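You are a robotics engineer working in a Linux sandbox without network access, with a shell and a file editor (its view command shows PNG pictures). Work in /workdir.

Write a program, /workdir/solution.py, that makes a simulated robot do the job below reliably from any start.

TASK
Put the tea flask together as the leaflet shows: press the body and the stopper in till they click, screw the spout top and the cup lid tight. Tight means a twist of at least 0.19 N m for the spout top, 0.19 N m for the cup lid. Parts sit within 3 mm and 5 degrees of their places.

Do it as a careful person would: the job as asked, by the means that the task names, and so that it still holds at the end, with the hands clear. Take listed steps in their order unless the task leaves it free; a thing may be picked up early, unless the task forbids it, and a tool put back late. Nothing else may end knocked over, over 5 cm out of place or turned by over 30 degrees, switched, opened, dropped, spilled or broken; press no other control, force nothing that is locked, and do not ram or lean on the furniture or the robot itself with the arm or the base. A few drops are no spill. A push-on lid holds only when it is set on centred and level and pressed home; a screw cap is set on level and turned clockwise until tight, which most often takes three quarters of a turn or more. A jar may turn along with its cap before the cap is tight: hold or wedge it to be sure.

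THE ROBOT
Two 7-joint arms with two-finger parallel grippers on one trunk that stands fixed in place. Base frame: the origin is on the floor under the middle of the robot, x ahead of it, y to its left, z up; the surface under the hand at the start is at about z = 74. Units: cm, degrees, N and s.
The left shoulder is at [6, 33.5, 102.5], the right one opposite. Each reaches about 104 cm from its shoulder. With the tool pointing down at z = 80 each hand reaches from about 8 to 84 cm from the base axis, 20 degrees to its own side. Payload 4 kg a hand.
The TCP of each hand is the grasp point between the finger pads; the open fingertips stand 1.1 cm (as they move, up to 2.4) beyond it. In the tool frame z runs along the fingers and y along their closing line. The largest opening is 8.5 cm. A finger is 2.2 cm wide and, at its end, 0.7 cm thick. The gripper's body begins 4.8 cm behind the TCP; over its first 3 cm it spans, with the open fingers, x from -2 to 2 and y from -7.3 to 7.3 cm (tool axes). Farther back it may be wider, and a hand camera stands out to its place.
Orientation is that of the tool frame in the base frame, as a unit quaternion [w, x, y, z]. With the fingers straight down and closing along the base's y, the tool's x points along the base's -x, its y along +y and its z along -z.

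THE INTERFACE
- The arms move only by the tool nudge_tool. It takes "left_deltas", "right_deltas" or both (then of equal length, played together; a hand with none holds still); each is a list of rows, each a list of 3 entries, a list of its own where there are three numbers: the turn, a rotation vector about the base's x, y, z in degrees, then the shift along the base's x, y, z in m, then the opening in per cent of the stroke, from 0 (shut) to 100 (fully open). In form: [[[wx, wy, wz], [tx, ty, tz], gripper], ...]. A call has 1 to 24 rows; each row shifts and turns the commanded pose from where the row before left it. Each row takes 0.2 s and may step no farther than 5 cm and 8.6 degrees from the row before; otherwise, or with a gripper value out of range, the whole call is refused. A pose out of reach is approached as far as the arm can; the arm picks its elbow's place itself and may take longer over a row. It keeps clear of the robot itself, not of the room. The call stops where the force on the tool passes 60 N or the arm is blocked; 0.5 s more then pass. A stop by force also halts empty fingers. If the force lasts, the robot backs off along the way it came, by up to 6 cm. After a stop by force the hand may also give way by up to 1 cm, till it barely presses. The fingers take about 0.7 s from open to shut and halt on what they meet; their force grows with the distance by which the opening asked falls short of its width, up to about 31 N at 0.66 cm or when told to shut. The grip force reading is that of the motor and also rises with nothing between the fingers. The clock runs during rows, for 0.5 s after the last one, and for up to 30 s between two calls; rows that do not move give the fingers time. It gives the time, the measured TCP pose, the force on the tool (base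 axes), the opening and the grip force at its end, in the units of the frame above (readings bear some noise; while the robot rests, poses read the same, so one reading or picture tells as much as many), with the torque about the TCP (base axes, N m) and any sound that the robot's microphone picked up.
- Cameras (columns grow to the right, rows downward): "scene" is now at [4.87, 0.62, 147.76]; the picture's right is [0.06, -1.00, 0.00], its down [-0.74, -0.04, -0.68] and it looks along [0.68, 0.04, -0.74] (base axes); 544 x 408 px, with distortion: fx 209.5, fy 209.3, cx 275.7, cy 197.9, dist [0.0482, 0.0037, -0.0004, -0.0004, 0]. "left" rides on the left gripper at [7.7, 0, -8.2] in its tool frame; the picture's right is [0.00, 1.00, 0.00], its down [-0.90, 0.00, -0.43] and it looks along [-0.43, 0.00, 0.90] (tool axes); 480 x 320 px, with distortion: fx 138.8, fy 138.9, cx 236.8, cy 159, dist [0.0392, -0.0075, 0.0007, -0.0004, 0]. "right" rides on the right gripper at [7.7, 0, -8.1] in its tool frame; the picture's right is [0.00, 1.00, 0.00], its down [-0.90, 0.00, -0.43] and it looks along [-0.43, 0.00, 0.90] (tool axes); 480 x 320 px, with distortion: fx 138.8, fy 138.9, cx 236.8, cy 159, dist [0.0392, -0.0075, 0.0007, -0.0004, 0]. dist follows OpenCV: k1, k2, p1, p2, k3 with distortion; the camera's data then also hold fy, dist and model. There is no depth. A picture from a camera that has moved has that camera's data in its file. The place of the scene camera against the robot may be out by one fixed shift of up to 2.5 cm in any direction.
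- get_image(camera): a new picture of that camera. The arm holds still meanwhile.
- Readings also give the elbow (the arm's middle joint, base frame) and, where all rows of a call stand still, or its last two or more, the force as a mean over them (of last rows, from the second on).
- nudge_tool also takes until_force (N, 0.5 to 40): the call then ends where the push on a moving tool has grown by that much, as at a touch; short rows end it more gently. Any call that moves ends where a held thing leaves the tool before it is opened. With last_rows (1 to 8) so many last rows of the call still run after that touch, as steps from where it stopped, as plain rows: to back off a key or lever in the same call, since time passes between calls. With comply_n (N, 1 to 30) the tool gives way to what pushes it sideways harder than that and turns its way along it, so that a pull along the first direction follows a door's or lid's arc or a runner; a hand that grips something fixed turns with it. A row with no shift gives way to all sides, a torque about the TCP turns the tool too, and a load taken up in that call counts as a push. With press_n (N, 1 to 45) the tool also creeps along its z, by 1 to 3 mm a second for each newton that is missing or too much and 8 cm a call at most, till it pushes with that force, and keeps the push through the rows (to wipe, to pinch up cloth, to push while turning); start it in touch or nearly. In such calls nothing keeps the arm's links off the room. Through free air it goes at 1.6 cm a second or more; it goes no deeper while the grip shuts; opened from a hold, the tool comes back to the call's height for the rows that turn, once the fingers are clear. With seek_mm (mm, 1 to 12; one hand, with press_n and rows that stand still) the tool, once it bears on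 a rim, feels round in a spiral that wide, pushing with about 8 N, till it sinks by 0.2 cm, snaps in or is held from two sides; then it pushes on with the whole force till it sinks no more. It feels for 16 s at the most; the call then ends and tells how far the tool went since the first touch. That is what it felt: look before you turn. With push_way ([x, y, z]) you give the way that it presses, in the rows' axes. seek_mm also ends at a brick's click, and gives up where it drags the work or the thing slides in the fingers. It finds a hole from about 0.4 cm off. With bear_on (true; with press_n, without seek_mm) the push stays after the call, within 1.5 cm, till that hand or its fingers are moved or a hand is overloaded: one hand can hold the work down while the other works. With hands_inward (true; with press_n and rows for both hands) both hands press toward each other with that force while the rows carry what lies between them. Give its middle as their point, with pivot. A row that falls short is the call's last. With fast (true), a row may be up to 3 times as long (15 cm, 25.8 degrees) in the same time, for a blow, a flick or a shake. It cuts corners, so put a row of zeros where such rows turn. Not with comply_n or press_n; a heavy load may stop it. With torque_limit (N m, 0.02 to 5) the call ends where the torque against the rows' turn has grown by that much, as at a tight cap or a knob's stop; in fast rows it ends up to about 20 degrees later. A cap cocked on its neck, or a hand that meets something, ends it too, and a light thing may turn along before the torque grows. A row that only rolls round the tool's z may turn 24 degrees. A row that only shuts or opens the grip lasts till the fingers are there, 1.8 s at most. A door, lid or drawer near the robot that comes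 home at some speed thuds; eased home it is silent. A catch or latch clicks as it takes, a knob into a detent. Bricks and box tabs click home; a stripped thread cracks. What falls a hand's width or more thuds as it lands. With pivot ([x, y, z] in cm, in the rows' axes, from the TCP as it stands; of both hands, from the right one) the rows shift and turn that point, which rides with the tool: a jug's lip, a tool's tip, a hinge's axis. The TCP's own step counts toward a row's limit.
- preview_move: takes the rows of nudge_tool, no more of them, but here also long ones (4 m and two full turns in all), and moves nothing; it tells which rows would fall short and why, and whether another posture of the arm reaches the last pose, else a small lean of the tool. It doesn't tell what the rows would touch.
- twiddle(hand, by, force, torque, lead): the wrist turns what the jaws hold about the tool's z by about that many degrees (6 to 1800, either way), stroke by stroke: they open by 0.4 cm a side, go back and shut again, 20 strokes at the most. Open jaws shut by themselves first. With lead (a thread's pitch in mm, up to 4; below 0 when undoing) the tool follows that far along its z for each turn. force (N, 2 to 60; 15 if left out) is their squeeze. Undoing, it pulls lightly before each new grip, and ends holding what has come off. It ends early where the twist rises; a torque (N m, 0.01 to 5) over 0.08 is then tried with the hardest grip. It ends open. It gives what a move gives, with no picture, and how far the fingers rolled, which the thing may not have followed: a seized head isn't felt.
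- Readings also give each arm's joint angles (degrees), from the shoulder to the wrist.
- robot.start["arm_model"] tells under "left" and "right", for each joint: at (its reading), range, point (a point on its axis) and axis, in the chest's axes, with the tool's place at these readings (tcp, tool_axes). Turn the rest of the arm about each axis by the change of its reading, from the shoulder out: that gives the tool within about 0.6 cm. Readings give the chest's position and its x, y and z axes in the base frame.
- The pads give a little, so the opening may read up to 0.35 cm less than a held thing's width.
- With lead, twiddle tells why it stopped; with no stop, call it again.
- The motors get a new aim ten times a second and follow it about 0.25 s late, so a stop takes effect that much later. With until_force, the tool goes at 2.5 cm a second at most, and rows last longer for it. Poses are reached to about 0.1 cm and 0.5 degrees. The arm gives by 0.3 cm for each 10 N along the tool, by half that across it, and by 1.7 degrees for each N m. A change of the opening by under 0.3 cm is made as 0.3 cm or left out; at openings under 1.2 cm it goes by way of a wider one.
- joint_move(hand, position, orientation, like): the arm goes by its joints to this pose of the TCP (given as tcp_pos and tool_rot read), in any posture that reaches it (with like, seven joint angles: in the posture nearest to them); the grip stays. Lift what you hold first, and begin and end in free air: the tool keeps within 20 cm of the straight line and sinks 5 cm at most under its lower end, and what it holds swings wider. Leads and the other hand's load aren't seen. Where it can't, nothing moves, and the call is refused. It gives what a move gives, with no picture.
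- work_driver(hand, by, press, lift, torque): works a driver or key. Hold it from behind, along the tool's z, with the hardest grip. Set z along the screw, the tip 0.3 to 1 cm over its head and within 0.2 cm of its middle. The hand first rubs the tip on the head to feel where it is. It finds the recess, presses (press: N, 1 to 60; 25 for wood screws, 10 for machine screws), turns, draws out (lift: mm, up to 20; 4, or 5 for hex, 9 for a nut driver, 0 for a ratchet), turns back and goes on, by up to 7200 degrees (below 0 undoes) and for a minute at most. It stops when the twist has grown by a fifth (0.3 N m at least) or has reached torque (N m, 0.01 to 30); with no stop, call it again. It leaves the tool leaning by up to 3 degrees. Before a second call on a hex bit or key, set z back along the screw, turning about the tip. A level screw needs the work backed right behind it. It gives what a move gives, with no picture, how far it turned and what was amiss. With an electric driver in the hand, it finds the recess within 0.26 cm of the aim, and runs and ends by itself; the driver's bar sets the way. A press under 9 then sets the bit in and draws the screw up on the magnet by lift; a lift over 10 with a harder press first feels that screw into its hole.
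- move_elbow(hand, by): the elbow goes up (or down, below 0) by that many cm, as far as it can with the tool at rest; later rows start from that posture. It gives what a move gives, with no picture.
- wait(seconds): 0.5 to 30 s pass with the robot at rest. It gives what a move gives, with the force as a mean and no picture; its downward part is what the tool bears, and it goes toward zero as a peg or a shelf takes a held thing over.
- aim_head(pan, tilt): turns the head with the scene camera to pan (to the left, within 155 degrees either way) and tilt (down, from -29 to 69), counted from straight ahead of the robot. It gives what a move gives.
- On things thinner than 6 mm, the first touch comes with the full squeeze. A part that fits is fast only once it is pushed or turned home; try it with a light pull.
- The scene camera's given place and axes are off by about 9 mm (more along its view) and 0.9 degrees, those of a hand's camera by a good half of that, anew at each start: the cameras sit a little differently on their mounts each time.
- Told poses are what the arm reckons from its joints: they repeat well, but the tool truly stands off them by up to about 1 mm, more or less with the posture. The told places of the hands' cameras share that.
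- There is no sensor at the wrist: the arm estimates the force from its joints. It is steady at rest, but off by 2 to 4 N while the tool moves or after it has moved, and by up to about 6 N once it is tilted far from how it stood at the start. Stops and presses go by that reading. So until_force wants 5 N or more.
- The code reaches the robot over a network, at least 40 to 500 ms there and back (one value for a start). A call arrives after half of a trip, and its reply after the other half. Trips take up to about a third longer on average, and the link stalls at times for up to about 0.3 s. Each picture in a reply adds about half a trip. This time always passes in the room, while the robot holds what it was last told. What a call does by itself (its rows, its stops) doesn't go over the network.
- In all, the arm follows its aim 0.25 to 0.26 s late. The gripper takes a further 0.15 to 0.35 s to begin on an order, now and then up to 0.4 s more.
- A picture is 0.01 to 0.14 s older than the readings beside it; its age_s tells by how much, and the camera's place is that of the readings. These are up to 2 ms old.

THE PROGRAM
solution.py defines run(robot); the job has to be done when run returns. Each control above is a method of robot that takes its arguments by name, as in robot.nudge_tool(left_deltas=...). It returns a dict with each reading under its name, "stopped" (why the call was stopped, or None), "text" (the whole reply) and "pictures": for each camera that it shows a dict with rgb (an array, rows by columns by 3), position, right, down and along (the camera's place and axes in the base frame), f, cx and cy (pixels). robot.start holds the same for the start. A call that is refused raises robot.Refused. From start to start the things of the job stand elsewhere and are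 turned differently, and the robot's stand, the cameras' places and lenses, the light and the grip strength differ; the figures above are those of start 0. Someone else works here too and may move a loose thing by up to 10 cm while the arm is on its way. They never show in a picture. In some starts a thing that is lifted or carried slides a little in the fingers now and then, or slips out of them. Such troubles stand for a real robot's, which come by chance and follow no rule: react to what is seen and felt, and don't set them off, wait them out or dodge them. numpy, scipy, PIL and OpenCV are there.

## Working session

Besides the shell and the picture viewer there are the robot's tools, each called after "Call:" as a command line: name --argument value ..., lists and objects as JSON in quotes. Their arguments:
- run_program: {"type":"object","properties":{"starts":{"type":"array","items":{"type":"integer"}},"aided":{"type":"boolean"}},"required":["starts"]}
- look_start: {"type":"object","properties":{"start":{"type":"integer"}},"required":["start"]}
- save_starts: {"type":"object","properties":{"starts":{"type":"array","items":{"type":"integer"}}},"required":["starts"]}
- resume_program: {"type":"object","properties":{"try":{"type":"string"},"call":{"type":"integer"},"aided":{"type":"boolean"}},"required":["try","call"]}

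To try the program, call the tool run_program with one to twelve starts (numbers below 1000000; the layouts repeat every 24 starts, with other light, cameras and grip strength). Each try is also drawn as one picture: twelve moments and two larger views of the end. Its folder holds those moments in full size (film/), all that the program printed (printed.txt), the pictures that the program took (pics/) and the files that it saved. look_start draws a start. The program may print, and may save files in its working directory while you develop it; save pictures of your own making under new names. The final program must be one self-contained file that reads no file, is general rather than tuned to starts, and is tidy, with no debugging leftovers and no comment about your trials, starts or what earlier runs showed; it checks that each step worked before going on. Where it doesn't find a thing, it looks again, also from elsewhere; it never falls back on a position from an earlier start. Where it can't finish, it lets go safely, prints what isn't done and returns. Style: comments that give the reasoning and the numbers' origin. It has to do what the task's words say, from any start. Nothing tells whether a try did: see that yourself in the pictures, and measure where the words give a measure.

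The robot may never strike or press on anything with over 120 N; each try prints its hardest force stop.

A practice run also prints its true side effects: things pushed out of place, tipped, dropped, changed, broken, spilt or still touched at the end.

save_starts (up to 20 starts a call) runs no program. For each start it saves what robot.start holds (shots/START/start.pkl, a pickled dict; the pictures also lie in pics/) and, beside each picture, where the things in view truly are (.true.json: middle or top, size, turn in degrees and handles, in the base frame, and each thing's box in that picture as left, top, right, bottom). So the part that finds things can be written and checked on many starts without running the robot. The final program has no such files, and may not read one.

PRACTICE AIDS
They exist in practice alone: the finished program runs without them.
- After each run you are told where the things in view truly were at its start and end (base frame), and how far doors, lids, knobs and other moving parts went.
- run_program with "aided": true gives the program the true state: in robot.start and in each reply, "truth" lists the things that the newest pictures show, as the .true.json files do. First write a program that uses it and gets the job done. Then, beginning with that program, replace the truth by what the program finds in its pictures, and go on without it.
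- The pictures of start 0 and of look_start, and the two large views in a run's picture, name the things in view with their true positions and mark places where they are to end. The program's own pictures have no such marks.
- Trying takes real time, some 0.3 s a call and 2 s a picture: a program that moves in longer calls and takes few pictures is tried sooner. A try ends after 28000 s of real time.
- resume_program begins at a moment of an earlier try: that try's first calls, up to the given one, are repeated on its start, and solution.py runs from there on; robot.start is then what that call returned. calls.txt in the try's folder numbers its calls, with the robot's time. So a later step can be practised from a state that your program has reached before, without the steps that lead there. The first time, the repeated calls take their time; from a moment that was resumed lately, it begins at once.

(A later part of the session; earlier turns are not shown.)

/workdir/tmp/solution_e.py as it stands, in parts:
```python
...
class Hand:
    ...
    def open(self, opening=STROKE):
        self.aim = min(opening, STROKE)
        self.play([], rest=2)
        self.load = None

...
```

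```bash
cd /workdir && cp tmp/solution_e.py solution.py && cmp solution.py tmp/solution_e.py && wc -l solution.py && grep -c "DEVELOPMENT\|truth\|open(.*'w" solution.py
```

```text
2068 solution.py
0
```

Call:
run_program --starts '[4032,4033,4034,4035,4036,4037,4038,4039,4040,4041,4042,4043]'

```text
start 4032: the program ran to its end; ended at 1013 s after 435 calls; force stops 0; side effects: none; picture: runs/051_start4032/film.png
truly, at the start (base frame, cm): flask boot middle [60.9, 18.6, 74.8], turned 133.0 degrees; cork sleeve middle [70.4, 35.5, 76.4], turned -98.0 degrees; carry ring middle [57.8, -7.0, 74.4], turned 99.0 degrees; tea basket middle [74.3, 4.9, 77.0], turned 33.0 degrees; strainer lid middle [77.6, -30.8, 75.0], turned -120.0 degrees; flask body middle [85.2, 19.8, 76.6], turned -137.0 degrees; spout top middle [71.1, 14.8, 76.8], turned -123.0 degrees; stopper middle [79.1, -14.0, 75.0], turned 16.0 degrees; cup lid middle [70.0, -12.5, 76.4], turned 89.0 degrees
truly, at the end (base frame, cm): flask boot middle [43.0, -5.1, 74.8], turned 97.0 degrees; cork sleeve middle [43.0, -5.1, 78.0], turned -106.0 degrees; carry ring middle [41.6, -4.7, 84.6], turned 162.0 degrees; flask body middle [43.0, -5.1, 80.6], turned -57.0 degrees; spout top middle [43.0, -5.1, 87.9], turned -109.0 degrees; stopper middle [43.0, -5.1, 90.9], turned 83.0 degrees; cup lid middle [43.0, -5.1, 90.3], turned 152.0 degrees
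the stopper isn't where it was
the tea basket slipped out of the fingers
the boot is in place
the body is in place
the cork sleeve is in place
the carry ring is in place
the tea basket is in place
the strainer lid is in place
the spout top is in place
the stopper is in place
the cup lid is in place
the flask is together

start 4033: the program ran to its end; ended at 944 s after 385 calls; force stops 0; side effects: none; picture: runs/051_start4033/film.png
truly, at the start (base frame, cm): flask boot middle [65.0, -23.2, 74.8], turned -161.0 degrees; cork sleeve middle [70.7, -10.2, 76.4], turned 114.0 degrees; carry ring middle [43.3, -5.7, 74.4], turned 65.0 degrees; tea basket middle [48.5, -31.5, 77.0], turned -174.0 degrees; strainer lid middle [62.1, -5.0, 75.0], turned -141.0 degrees; flask body middle [63.6, 13.8, 76.6], turned -61.0 degrees; spout top middle [69.2, -34.3, 76.8], turned 71.0 degrees; stopper middle [61.6, -12.8, 75.0], turned -107.0 degrees; cup lid middle [57.4, -32.3, 76.4], turned 107.0 degrees
truly, at the end (base frame, cm): flask boot middle [42.9, -5.1, 74.8], turned -147.0 degrees; cork sleeve middle [42.9, -5.0, 78.0], turned 145.0 degrees; carry ring middle [44.5, -5.1, 84.6], turned -3.0 degrees; flask body middle [42.9, -5.1, 80.6], turned -124.0 degrees; spout top middle [42.9, -5.1, 87.9], turned 148.0 degrees; stopper middle [42.9, -5.1, 90.9], turned -105.0 degrees; cup lid middle [42.9, -5.1, 90.3], turned 160.0 degrees
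the boot is in place
the body is in place
the cork sleeve is in place
the carry ring is in place
the tea basket is in place
the strainer lid is in place
the spout top is in place
the stopper is in place
the cup lid is in place
the flask is together

start 4034: the program ran to its end; ended at 763 s after 342 calls; force stops 0; side effects: none; picture: runs/051_start4034/film.png
truly, at the start (base frame, cm): flask boot middle [72.9, 2.5, 74.8], turned 90.0 degrees; cork sleeve middle [47.1, 15.0, 76.4], turned 176.0 degrees; carry ring middle [51.0, 33.6, 74.4], turned 109.0 degrees; tea basket middle [77.0, -19.9, 77.0], turned -64.0 degrees; strainer lid middle [64.6, -8.3, 75.0], turned 34.0 degrees; flask body middle [72.4, 17.5, 76.6], turned 110.0 degrees; spout top middle [57.0, 4.0, 76.8], turned -41.0 degrees; stopper middle [60.0, -33.6, 75.0], turned 36.0 degrees; cup lid middle [64.3, -19.7, 76.4], turned 88.0 degrees
truly, at the end (base frame, cm): flask boot middle [43.2, -5.2, 74.8], turned 136.0 degrees; cork sleeve middle [43.2, -5.1, 78.0], turned -164.0 degrees; carry ring middle [41.7, -4.8, 84.6], turned 164.0 degrees; flask body middle [43.2, -5.2, 80.6], turned -103.0 degrees; spout top middle [43.2, -5.2, 87.9], turned -13.0 degrees; stopper middle [43.2, -5.2, 90.9], turned 41.0 degrees; cup lid middle [43.2, -5.2, 90.3], turned 126.0 degrees
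the boot is in place
the body is in place
the cork sleeve is in place
the carry ring is in place
the tea basket is in place
the strainer lid is in place
the spout top is in place
the stopper is in place
the cup lid is in place
the flask is together

start 4035: the program ran to its end; ended at 959 s after 395 calls; force stops 0; side effects: none; picture: runs/051_start4035/film.png
truly, at the start (base frame, cm): flask boot middle [69.3, -2.4, 74.8], turned -147.0 degrees; cork sleeve middle [61.6, 18.2, 76.4], turned 144.0 degrees; carry ring middle [74.1, 10.3, 74.4], turned 78.0 degrees; tea basket middle [78.0, -3.2, 77.0], turned 101.0 degrees; strainer lid middle [53.4, 9.2, 75.0], turned 35.0 degrees; flask body middle [87.0, 29.6, 76.6], turned 28.0 degrees; spout top middle [71.6, -13.1, 76.8], turned 112.0 degrees; stopper middle [76.0, -26.1, 75.0], turned 98.0 degrees; cup lid middle [53.4, -5.3, 76.4], turned 27.0 degrees
truly, at the end (base frame, cm): flask boot middle [43.1, -5.2, 74.8], turned 156.0 degrees; cork sleeve middle [43.1, -5.2, 78.0], turned 158.0 degrees; carry ring middle [44.5, -5.0, 84.6], turned 12.0 degrees; flask body middle [43.1, -5.2, 80.6], turned -79.0 degrees; spout top middle [43.1, -5.2, 87.9], turned -162.0 degrees; stopper middle [43.1, -5.2, 90.9], turned 156.0 degrees; cup lid middle [43.1, -5.2, 90.3], turned 27.0 degrees
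the boot is in place
the body is in place
the cork sleeve is in place
the carry ring is in place
the tea basket is in place
the strainer lid is in place
the spout top is in place
the stopper is in place
the cup lid is in place
the flask is together

start 4036: the program ran to its end; ended at 848 s after 358 calls; force stops 0; side effects: none; picture: runs/051_start4036/film.png
truly, at the start (base frame, cm): flask boot middle [60.5, 5.6, 74.8], turned 75.0 degrees; cork sleeve middle [59.3, 40.5, 76.4], turned -79.0 degrees; carry ring middle [72.1, 7.4, 74.4], turned -123.0 degrees; tea basket middle [71.3, -5.2, 77.0], turned -70.0 degrees; strainer lid middle [56.2, -24.1, 75.0], turned -63.0 degrees; flask body middle [56.2, 19.0, 76.6], turned 14.0 degrees; spout top middle [66.8, 28.4, 76.8], turned 82.0 degrees; stopper middle [38.6, 4.7, 75.0], turned -123.0 degrees; cup lid middle [61.5, -12.0, 76.4], turned 24.0 degrees
truly, at the end (base frame, cm): flask boot middle [43.2, -4.9, 74.8], turned 77.0 degrees; cork sleeve middle [43.1, -4.8, 78.0], turned -79.0 degrees; carry ring middle [41.7, -5.1, 84.6], turned -168.0 degrees; flask body middle [43.2, -4.9, 80.6], turned -80.0 degrees; spout top middle [43.2, -4.8, 87.9], turned 87.0 degrees; stopper middle [43.2, -4.8, 90.9], turned -2.0 degrees; cup lid middle [43.2, -4.8, 90.3], turned 100.0 degrees
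the boot is in place
the body is in place
the cork sleeve isn't where it was
the cork sleeve is in place
the carry ring is in place
the tea basket is in place
the strainer lid is in place
the spout top is in place
the stopper is in place
the cup lid is in place
the flask is together

start 4037: the program ran to its end; ended at 826 s after 343 calls; force stops 0; side effects: none; picture: runs/051_start4037/film.png
truly, at the start (base frame, cm): flask boot middle [60.6, -4.9, 74.8], turned 123.0 degrees; cork sleeve middle [50.7, -3.2, 76.4], turned -74.0 degrees; carry ring middle [74.5, 18.8, 74.4], turned 55.0 degrees; tea basket middle [70.0, -11.2, 77.0], turned 148.0 degrees; strainer lid middle [54.6, -14.9, 75.0], turned -1.0 degrees; flask body middle [59.6, 14.6, 76.6], turned 14.0 degrees; spout top middle [52.0, -23.3, 76.8], turned -71.0 degrees; stopper middle [65.9, 3.0, 75.0], turned 23.0 degrees; cup lid middle [64.8, -24.7, 76.4], turned 107.0 degrees
truly, at the end (base frame, cm): flask boot middle [43.3, -5.4, 74.8], turned 98.0 degrees; cork sleeve middle [43.4, -5.4, 78.0], turned -48.0 degrees; carry ring middle [44.9, -5.4, 84.6], turned -2.0 degrees; flask body middle [43.3, -5.4, 80.6], turned -94.0 degrees; spout top middle [43.3, -5.4, 87.9], turned -27.0 degrees; stopper middle [43.3, -5.4, 90.9], turned 41.0 degrees; cup lid middle [43.3, -5.4, 90.3], turned 120.0 degrees
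the boot is in place
the body is in place
the cork sleeve is in place
the carry ring is in place
the tea basket is in place
the strainer lid is in place
the spout top is in place
the stopper is in place
the cup lid is in place
the flask is together

start 4038: the program ran to its end; ended at 874 s after 373 calls; force stops 0; side effects: none; picture: runs/051_start4038/film.png
truly, at the start (base frame, cm): flask boot middle [68.4, -10.6, 74.8], turned -109.0 degrees; cork sleeve middle [60.0, 8.3, 76.4], turned 55.0 degrees; carry ring middle [70.4, 2.2, 74.4], turned -106.0 degrees; tea basket middle [56.7, -5.8, 77.0], turned 165.0 degrees; strainer lid middle [56.4, -23.4, 75.0], turned 127.0 degrees; flask body middle [81.9, -2.4, 76.6], turned 121.0 degrees; spout top middle [69.7, -28.3, 76.8], turned 130.0 degrees; stopper middle [59.5, -46.5, 75.0], turned -44.0 degrees; cup lid middle [80.2, -34.4, 76.4], turned -35.0 degrees
truly, at the end (base frame, cm): flask boot middle [43.1, -5.1, 74.8], turned -94.0 degrees; cork sleeve middle [43.1, -5.0, 78.0], turned 75.0 degrees; carry ring middle [44.6, -5.5, 84.6], turned -16.0 degrees; flask body middle [43.1, -5.1, 80.6], turned -104.0 degrees; spout top middle [43.1, -5.1, 87.9], turned -155.0 degrees; stopper middle [43.1, -5.1, 90.9], turned 65.0 degrees; cup lid middle [43.1, -5.1, 90.3], turned 31.0 degrees
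the boot is in place
the body is in place
the cork sleeve is in place
the carry ring is in place
the tea basket is in place
the strainer lid is in place
the spout top is in place
the stopper is in place
the cup lid is in place
the flask is together

start 4039: the program ran to its end; ended at 825 s after 325 calls; force stops 0; side effects: none; picture: runs/051_start4039/film.png
truly, at the start (base frame, cm): flask boot middle [72.6, -19.4, 74.8], turned 106.0 degrees; cork sleeve middle [75.3, 31.8, 76.4], turned 22.0 degrees; carry ring middle [67.3, 19.3, 74.4], turned 112.0 degrees; tea basket middle [66.5, 9.1, 77.0], turned -74.0 degrees; strainer lid middle [55.8, 18.4, 75.0], turned 69.0 degrees; flask body middle [59.4, 33.7, 76.6], turned -83.0 degrees; spout top middle [55.9, 1.6, 76.8], turned -166.0 degrees; stopper middle [69.6, -11.9, 75.0], turned 131.0 degrees; cup lid middle [66.1, -4.5, 76.4], turned 133.0 degrees
truly, at the end (base frame, cm): flask boot middle [42.7, -4.9, 74.8], turned 131.0 degrees; cork sleeve middle [42.7, -4.9, 78.0], turned 23.0 degrees; carry ring middle [41.3, -4.6, 84.6], turned 169.0 degrees; flask body middle [42.7, -4.9, 80.6], turned -79.0 degrees; spout top middle [42.7, -4.9, 87.9], turned -134.0 degrees; stopper middle [42.7, -4.9, 90.9], turned 89.0 degrees; cup lid middle [42.7, -4.9, 90.3], turned -177.0 degrees
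the boot is in place
the body is in place
the cork sleeve is in place
the carry ring is in place
the tea basket is in place
the strainer lid is in place
the spout top is in place
the stopper is in place
the cup lid is in place
the flask is together

start 4040: the program ran to its end; ended at 957 s after 402 calls; force stops 0; side effects: none; picture: runs/051_start4040/film.png
truly, at the start (base frame, cm): flask boot middle [51.3, 13.0, 74.8], turned -123.0 degrees; cork sleeve middle [73.0, 17.8, 76.4], turned 139.0 degrees; carry ring middle [48.8, -0.8, 74.4], turned 33.0 degrees; tea basket middle [72.2, 7.0, 77.0], turned 94.0 degrees; strainer lid middle [80.7, 5.7, 75.0], turned -93.0 degrees; flask body middle [71.3, 30.1, 76.6], turned -139.0 degrees; spout top middle [79.1, -29.4, 76.8], turned 19.0 degrees; stopper middle [66.8, -17.7, 75.0], turned -154.0 degrees; cup lid middle [61.1, 1.3, 76.4], turned 23.0 degrees
truly, at the end (base frame, cm): flask boot middle [43.0, -5.4, 74.8], turned -146.0 degrees; cork sleeve middle [43.0, -5.4, 78.0], turned 136.0 degrees; carry ring middle [44.5, -5.6, 84.6], turned -5.0 degrees; flask body middle [43.0, -5.4, 80.6], turned 35.0 degrees; spout top middle [43.0, -5.4, 87.9], turned 60.0 degrees; stopper middle [43.0, -5.4, 90.9], turned -92.0 degrees; cup lid middle [43.0, -5.4, 90.3], turned 45.0 degrees
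the body isn't where it was
the boot is in place
the body is in place
the cork sleeve is in place
the carry ring is in place
the tea basket is in place
the strainer lid is in place
the spout top is in place
the stopper is in place
the cup lid is in place
the flask is together

start 4041: the program ran to its end; ended at 843 s after 357 calls; force stops 0; side effects: none; picture: runs/051_start4041/film.png
truly, at the start (base frame, cm): flask boot middle [72.6, 10.6, 74.8], turned 111.0 degrees; cork sleeve middle [48.8, 4.4, 76.4], turned 136.0 degrees; carry ring middle [75.9, 33.1, 74.4], turned -14.0 degrees; tea basket middle [72.4, -12.0, 77.0], turned 47.0 degrees; strainer lid middle [65.4, -35.1, 75.0], turned -66.0 degrees; flask body middle [60.4, 15.9, 76.6], turned -2.0 degrees; spout top middle [58.9, -3.2, 76.8], turned 135.0 degrees; stopper middle [49.3, -11.7, 75.0], turned -98.0 degrees; cup lid middle [71.0, -1.1, 76.4], turned -45.0 degrees
truly, at the end (base frame, cm): flask boot middle [43.0, -5.0, 74.8], turned 29.0 degrees; cork sleeve middle [43.0, -5.0, 78.0], turned -159.0 degrees; carry ring middle [44.4, -5.6, 84.6], turned -25.0 degrees; flask body middle [43.0, -5.0, 80.6], turned -114.0 degrees; spout top middle [43.0, -5.0, 87.9], turned 156.0 degrees; stopper middle [43.0, -5.0, 90.9], turned -157.0 degrees; cup lid middle [43.0, -5.0, 90.3], turned -42.0 degrees
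the boot is in place
the body is in place
the cork sleeve is in place
the carry ring is in place
the tea basket is in place
the strainer lid is in place
the spout top is in place
the stopper is in place
the cup lid is in place
the flask is together

start 4042: the program ran to its end; ended at 1029 s after 398 calls; force stops 0; side effects: none; picture: runs/051_start4042/film.png
truly, at the start (base frame, cm): flask boot middle [74.9, -17.3, 74.8], turned 2.0 degrees; cork sleeve middle [47.9, -19.0, 76.4], turned -108.0 degrees; carry ring middle [75.5, 17.8, 74.4], turned -111.0 degrees; tea basket middle [62.4, 11.4, 77.0], turned -20.0 degrees; strainer lid middle [72.8, 2.5, 75.0], turned -86.0 degrees; flask body middle [55.3, -3.1, 76.6], turned -89.0 degrees; spout top middle [52.8, -31.0, 76.8], turned -31.0 degrees; stopper middle [63.7, -7.8, 75.0], turned -140.0 degrees; cup lid middle [69.9, -33.4, 76.4], turned -91.0 degrees
truly, at the end (base frame, cm): flask boot middle [43.2, -4.9, 74.8], turned 54.0 degrees; cork sleeve middle [43.3, -4.8, 78.0], turned -68.0 degrees; carry ring middle [41.7, -4.8, 84.6], turned 179.0 degrees; flask body middle [43.2, -4.9, 80.6], turned 146.0 degrees; spout top middle [43.2, -4.9, 87.9], turned 22.0 degrees; stopper middle [43.2, -4.9, 90.9], turned -75.0 degrees; cup lid middle [43.2, -4.9, 90.3], turned -9.0 degrees
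the body slipped out of the fingers
the boot is in place
the body is in place
the cork sleeve is in place
the carry ring is in place
the tea basket is in place
the strainer lid is in place
the spout top is in place
the stopper is in place
the cup lid is in place
the flask is together

start 4043: the program ran to its end; ended at 834 s after 375 calls; force stops 0; side effects: none; picture: runs/051_start4043/film.png
truly, at the start (base frame, cm): flask boot middle [51.5, -3.0, 74.8], turned 42.0 degrees; cork sleeve middle [50.8, 19.9, 76.4], turned -174.0 degrees; carry ring middle [74.1, 6.3, 74.4], turned 67.0 degrees; tea basket middle [61.4, 6.1, 77.0], turned 153.0 degrees; strainer lid middle [66.8, -32.8, 75.0], turned -161.0 degrees; flask body middle [72.5, 26.1, 76.6], turned -165.0 degrees; spout top middle [64.0, -4.3, 76.8], turned 135.0 degrees; stopper middle [64.0, -15.9, 75.0], turned -9.0 degrees; cup lid middle [72.2, -9.5, 76.4], turned 177.0 degrees; leaflet middle [92.4, -1.3, 87.3], turned -90.0 degrees
truly, at the end (base frame, cm): flask boot middle [43.0, -4.9, 74.8], turned 31.0 degrees; cork sleeve middle [43.0, -4.9, 78.0], turned -150.0 degrees; carry ring middle [44.4, -4.6, 84.6], turned 10.0 degrees; flask body middle [43.0, -4.9, 80.6], turned 53.0 degrees; spout top middle [43.0, -4.9, 87.9], turned 165.0 degrees; stopper middle [43.0, -4.9, 90.9], turned 62.0 degrees; cup lid middle [43.0, -4.9, 90.3], turned -138.0 degrees
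the carry ring slipped out of the fingers
the boot is in place
the body is in place
the cork sleeve is in place
the carry ring is in place
the tea basket is in place
the strainer lid is in place
the spout top is in place
the stopper is in place
the cup lid is in place
the flask is together
```

```bash
cd /workdir && cat dev/sheet.py; echo -----; cat dev/mont.py; echo -----; ls runs/051_start4032 runs/051_start4032/pics | head -30; tail -30 runs/051_start4032/calls.txt | cut -c1-200; ls -t tmp/*.png | head
```

```text
"""sheet.py run cols scale n1 n2 ... -> tmp/a.png"""
import sys,glob,cv2,numpy as np
run,cols,sc=sys.argv[1],int(sys.argv[2]),float(sys.argv[3])
ims=[]
for n in sys.argv[4:]:
    f=glob.glob(f'{run}/pics/{int(n):03d}_*.png')[0]; im=cv2.imread(f)
    im=cv2.resize(im,(int(480*sc),int(320*sc)),interpolation=cv2.INTER_AREA if sc<1 else cv2.INTER_CUBIC)
    cv2.putText(im,f.split('/')[-1][:-4],(3,14),0,0.5,(0,255,255),1); ims.append(im)
while len(ims)%cols: ims.append(ims[0]*0)
cv2.imwrite('tmp/a.png',np.vstack([np.hstack(ims[i:i+cols]) for i in range(0,len(ims),cols)]))
-----
import sys, cv2, numpy as np
# mont.py out cols scale files...
out,cols,sc=sys.argv[1],int(sys.argv[2]),float(sys.argv[3])
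ims=[]
for f in sys.argv[4:]:
    crop=None
    if '@' in f: f,c=f.split('@'); crop=list(map(int,c.split(',')))
    im=cv2.imread(f)
    if crop: im=im[crop[1]:crop[3],crop[0]:crop[2]]
    im=cv2.resize(im,None,fx=sc,fy=sc,interpolation=cv2.INTER_CUBIC if sc>1 else cv2.INTER_AREA)
    cv2.putText(im,f.split('/')[-1][:-4],(2,12),0,0.45,(0,255,255),1)
    ims.append(im)
H=max(i.shape[0] for i in ims); W=max(i.shape[1] for i in ims)
rows=(len(ims)+cols-1)//cols
M=np.zeros((rows*H,cols*W,3),np.uint8)
for k,i in enumerate(ims): M[k//cols*H:k//cols*H+i.shape[0],k%cols*W:k%cols*W+i.shape[1]]=i
cv2.imwrite(out,M)
-----
runs/051_start4032:
calls.txt
film
film.png
pics
printed.txt
solution.py

runs/051_start4032/pics:
000_left.json
000_left.png
000_right.json
000_right.png
000_scene.json
000_scene.png
008_scene.json
008_scene.png
011_right.json
011_right.png
013_right.json
013_right.png
016_right.json
016_right.png
019_right.json
019_right.png
021_right.json
021_right.png
025_left.json
025_left.png
028_left.json
406 906.9 s nudge_tool
407 907.1 s get_image
408 907.6 s get_image
409 909.4 s nudge_tool
410 912.4 s nudge_tool
411 914.5 s nudge_tool
412 915.9 s nudge_tool
413 919.5 s nudge_tool
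414 921.2 s nudge_tool
415 921.4 s get_image
416 923.3 s nudge_tool
417 923.4 s get_image
418 926.8 s nudge_tool
419 926.9 s get_image
420 928.5 s nudge_tool
421 929.5 s nudge_tool
422 932.7 s nudge_tool
423 934.5 s nudge_tool
424 936.0 s nudge_tool
425 937.0 s nudge_tool
426 996.2 s twiddle
427 997.2 s nudge_tool
428 998.4 s nudge_tool
429 1000.1 s nudge_tool
430 1000.2 s get_image
431 1005.7 s nudge_tool
432 1007.4 s nudge_tool
433 1009.4 s nudge_tool
434 1012.4 s nudge_tool
435 1012.5 s get_image
tmp/a.png
tmp/c.png
tmp/b.png
tmp/f0.png
tmp/f1.png
```

View /workdir/runs/051_start4043/film.png

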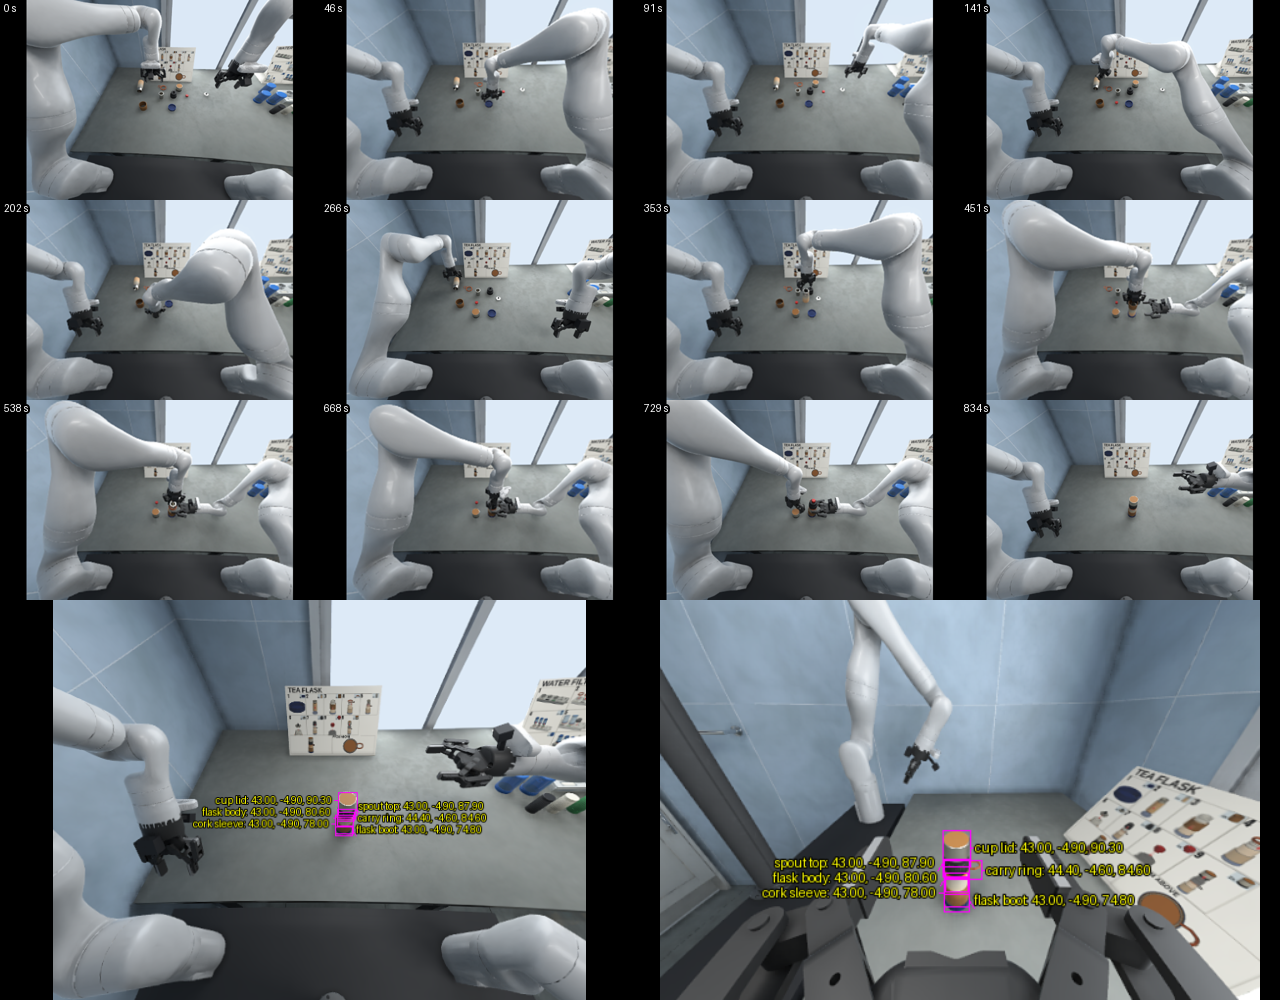

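```bash
cd /workdir && python3 - <<'EOF'
import glob,cv2,numpy as np,re
ims=[]
for run in sorted(glob.glob('runs/051_start*')):
    calls=[l.split() for l in open(run+'/calls.txt') if l[0].isdigit()]
    tw=min(int(c[0]) for c in calls if c[-1]=='twiddle' or 'twiddle' in c)
    pics=sorted((int(re.findall(r'/(\d+)_',f[f.rfind('/'):])[0]),f) for f in glob.glob(run+'/pics/*.png'))
    before=[p for p in pics if p[0]<tw]
    lefts=[n for n,f in before if 'left' in f.split('/')[-1]]
    f=[f for n,f in before if n<lefts[-1] and 'right' in f.split('/')[-1]][-1]
    im=cv2.imread(f)[20:220,130:350]; im=cv2.resize(im,None,fx=1.6,fy=1.6,interpolation=cv2.INTER_CUBIC)
    cv2.putText(im,run[-4:]+' '+f.split('/')[-1][:-4],(3,14),0,0.5,(0,255,255),1); ims.append(im)
cv2.imwrite('tmp/a.png',np.vstack([np.hstack(ims[i:i+4]) for i in range(0,12,4)]))
EOF
```

```text
(no output)
```

View /workdir/tmp/a.png

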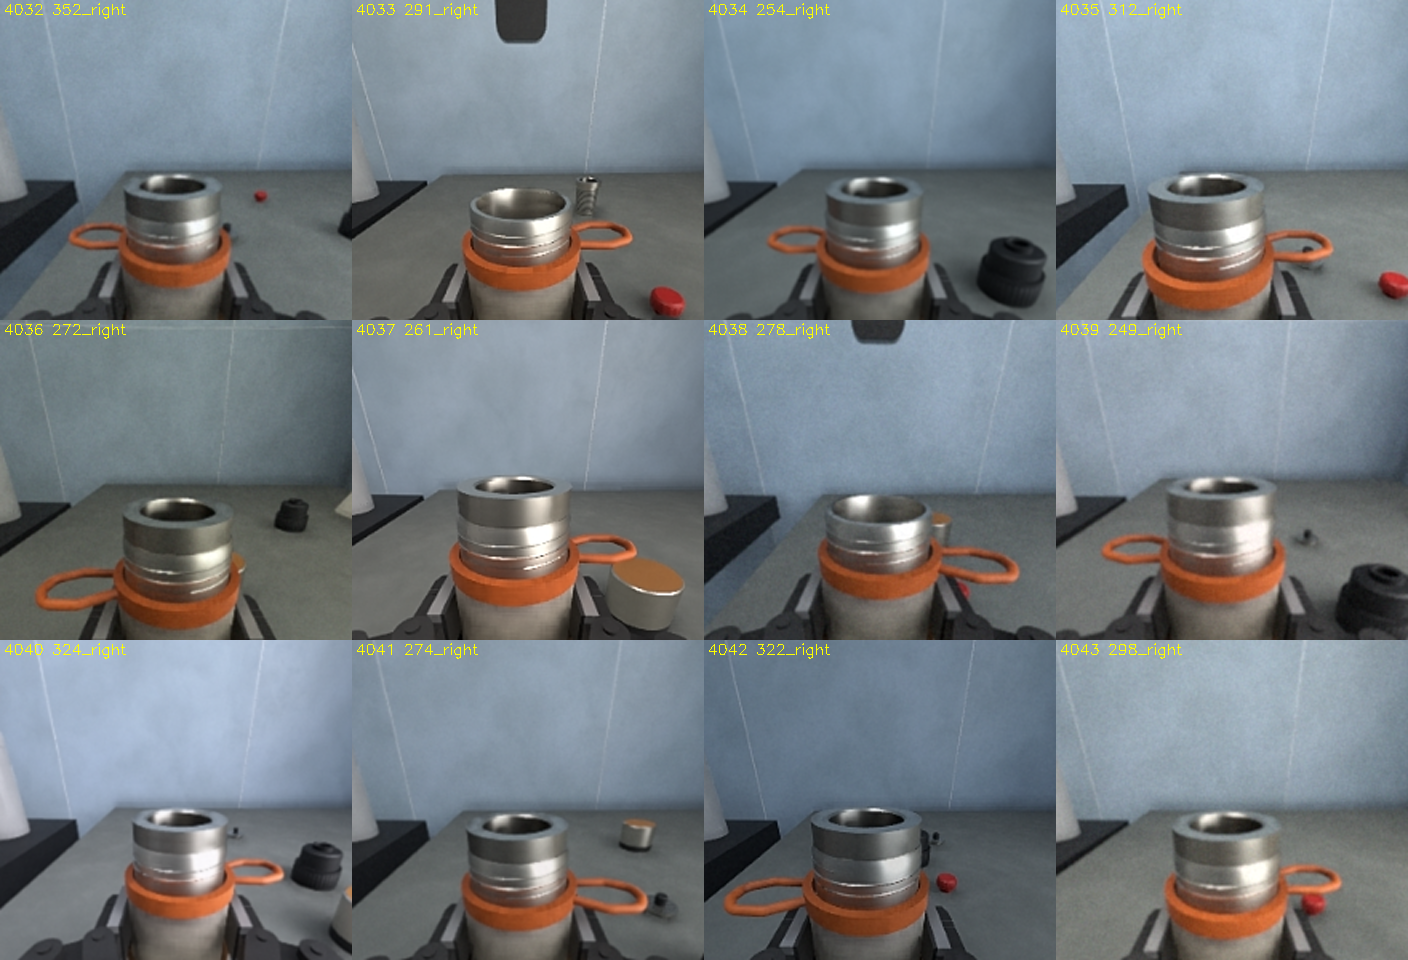

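```bash
cd /workdir && for r in runs/051_start4032 runs/051_start4033 runs/051_start4038; do echo $r; grep twiddle $r/calls.txt | tr '\n' ';'; echo; ls $r/pics/*.png | xargs -n1 basename | sed 's/.png//' | tail -28 | tr '\n' ' '; echo; grep get_image $r/calls.txt | tail -28 | cut -d' ' -f1 | tr '\n' ' '; echo; done
```

```text
runs/051_start4032
359 832.0 s twiddle;426 996.2 s twiddle;
352_right 355_scene 356_left 363_left 365_right 367_right 369_right 375_right 377_scene 378_left 385_left 387_right 390_right 401_right 403_scene 404_left 411_left 413_right 416_right 421_right 443_right 446_scene 447_left 454_left 456_right 458_right 470_right 475_scene 
316 318 319 326 328 330 332 338 340 341 348 350 353 363 365 366 373 375 378 383 404 407 408 415 417 419 430 435 
runs/051_start4033
316 762.8 s twiddle;376 926.0 s twiddle;
303_right 305_right 314_right 316_scene 317_left 324_left 326_right 329_right 335_right 338_scene 339_left 346_left 348_right 350_right 360_right 362_scene 363_left 370_left 372_right 374_right 395_right 398_scene 399_left 406_left 408_right 410_right 422_right 427_scene 
266 268 276 278 279 286 288 291 297 299 300 307 309 311 320 322 323 330 332 334 354 357 358 365 367 369 380 385 
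runs/051_start4038
303 702.1 s twiddle;364 857.3 s twiddle;
290_right 292_right 300_right 302_scene 303_left 310_left 312_right 315_right 321_right 324_scene 325_left 332_left 334_right 336_right 346_right 348_scene 349_left 356_left 358_right 361_right 383_right 386_scene 387_left 394_left 396_right 398_right 409_right 414_scene 
254 256 263 265 266 273 275 278 284 286 287 294 296 298 307 309 310 317 319 322 343 346 347 354 356 358 368 373 
```

```bash
cd /workdir && python3 - <<'EOF'
import glob,cv2,numpy as np,os
ims=[]
for run in sorted(glob.glob('runs/051_start*')):
    calls=[l.split() for l in open(run+'/calls.txt') if l[0].isdigit()]
    tw=min(int(c[0]) for c in calls if 'twiddle' in c)
    shots=[int(c[0]) for c in calls if 'get_image' in c]
    files=sorted(f for f in glob.glob(run+'/pics/*.png') if not os.path.basename(f).startswith('000'))
    assert len(shots)==len(files),(run,len(shots),len(files))
    before=[(n,f) for n,f in zip(shots,files) if n<tw]
    last=[n for n,f in before if f.endswith('left.png')][-1]
    f=[f for n,f in before if n<last and f.endswith('right.png')][-1]
    im=cv2.imread(f)[20:220,130:350]; im=cv2.resize(im,None,fx=1.6,fy=1.6,interpolation=cv2.INTER_CUBIC)
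    cv2.putText(im,run[-4:]+' '+f.split('/')[-1][:-4],(3,14),0,0.5,(0,255,255),1); ims.append(im)
cv2.imwrite('tmp/a.png',np.vstack([np.hstack(ims[i:i+4]) for i in range(0,12,4)]))
EOF
```

```text
(no output)
```

View /workdir/tmp/a.png

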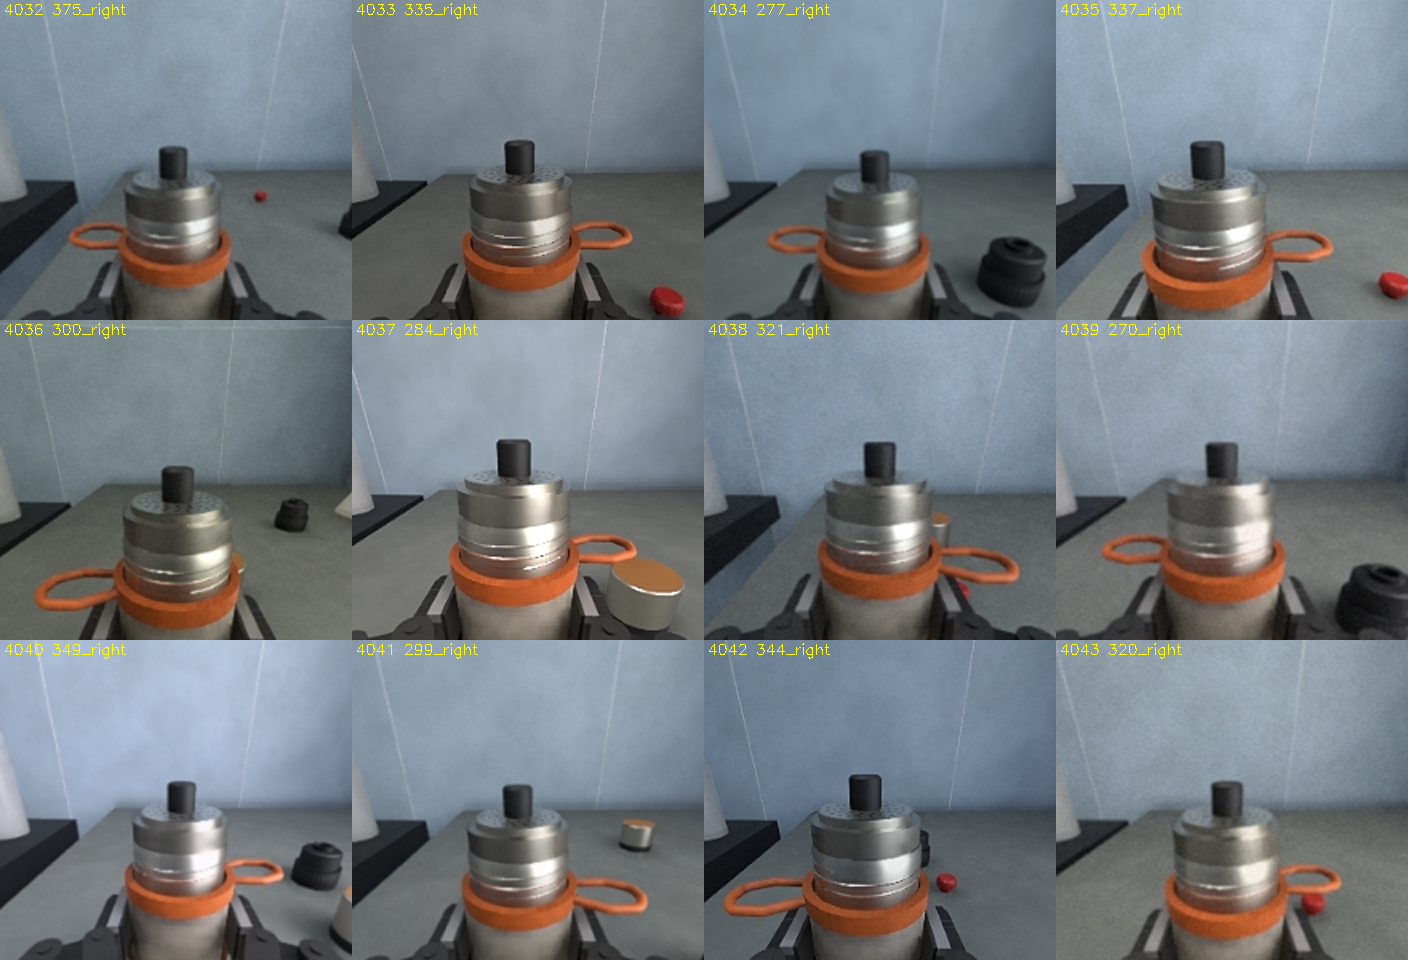

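```bash
cd /workdir && cmp solution.py tmp/solution_e.py && cmp solution.py runs/051_start4043/solution.py && echo "final file = the one tried"
```

```text
final file = the one tried
```

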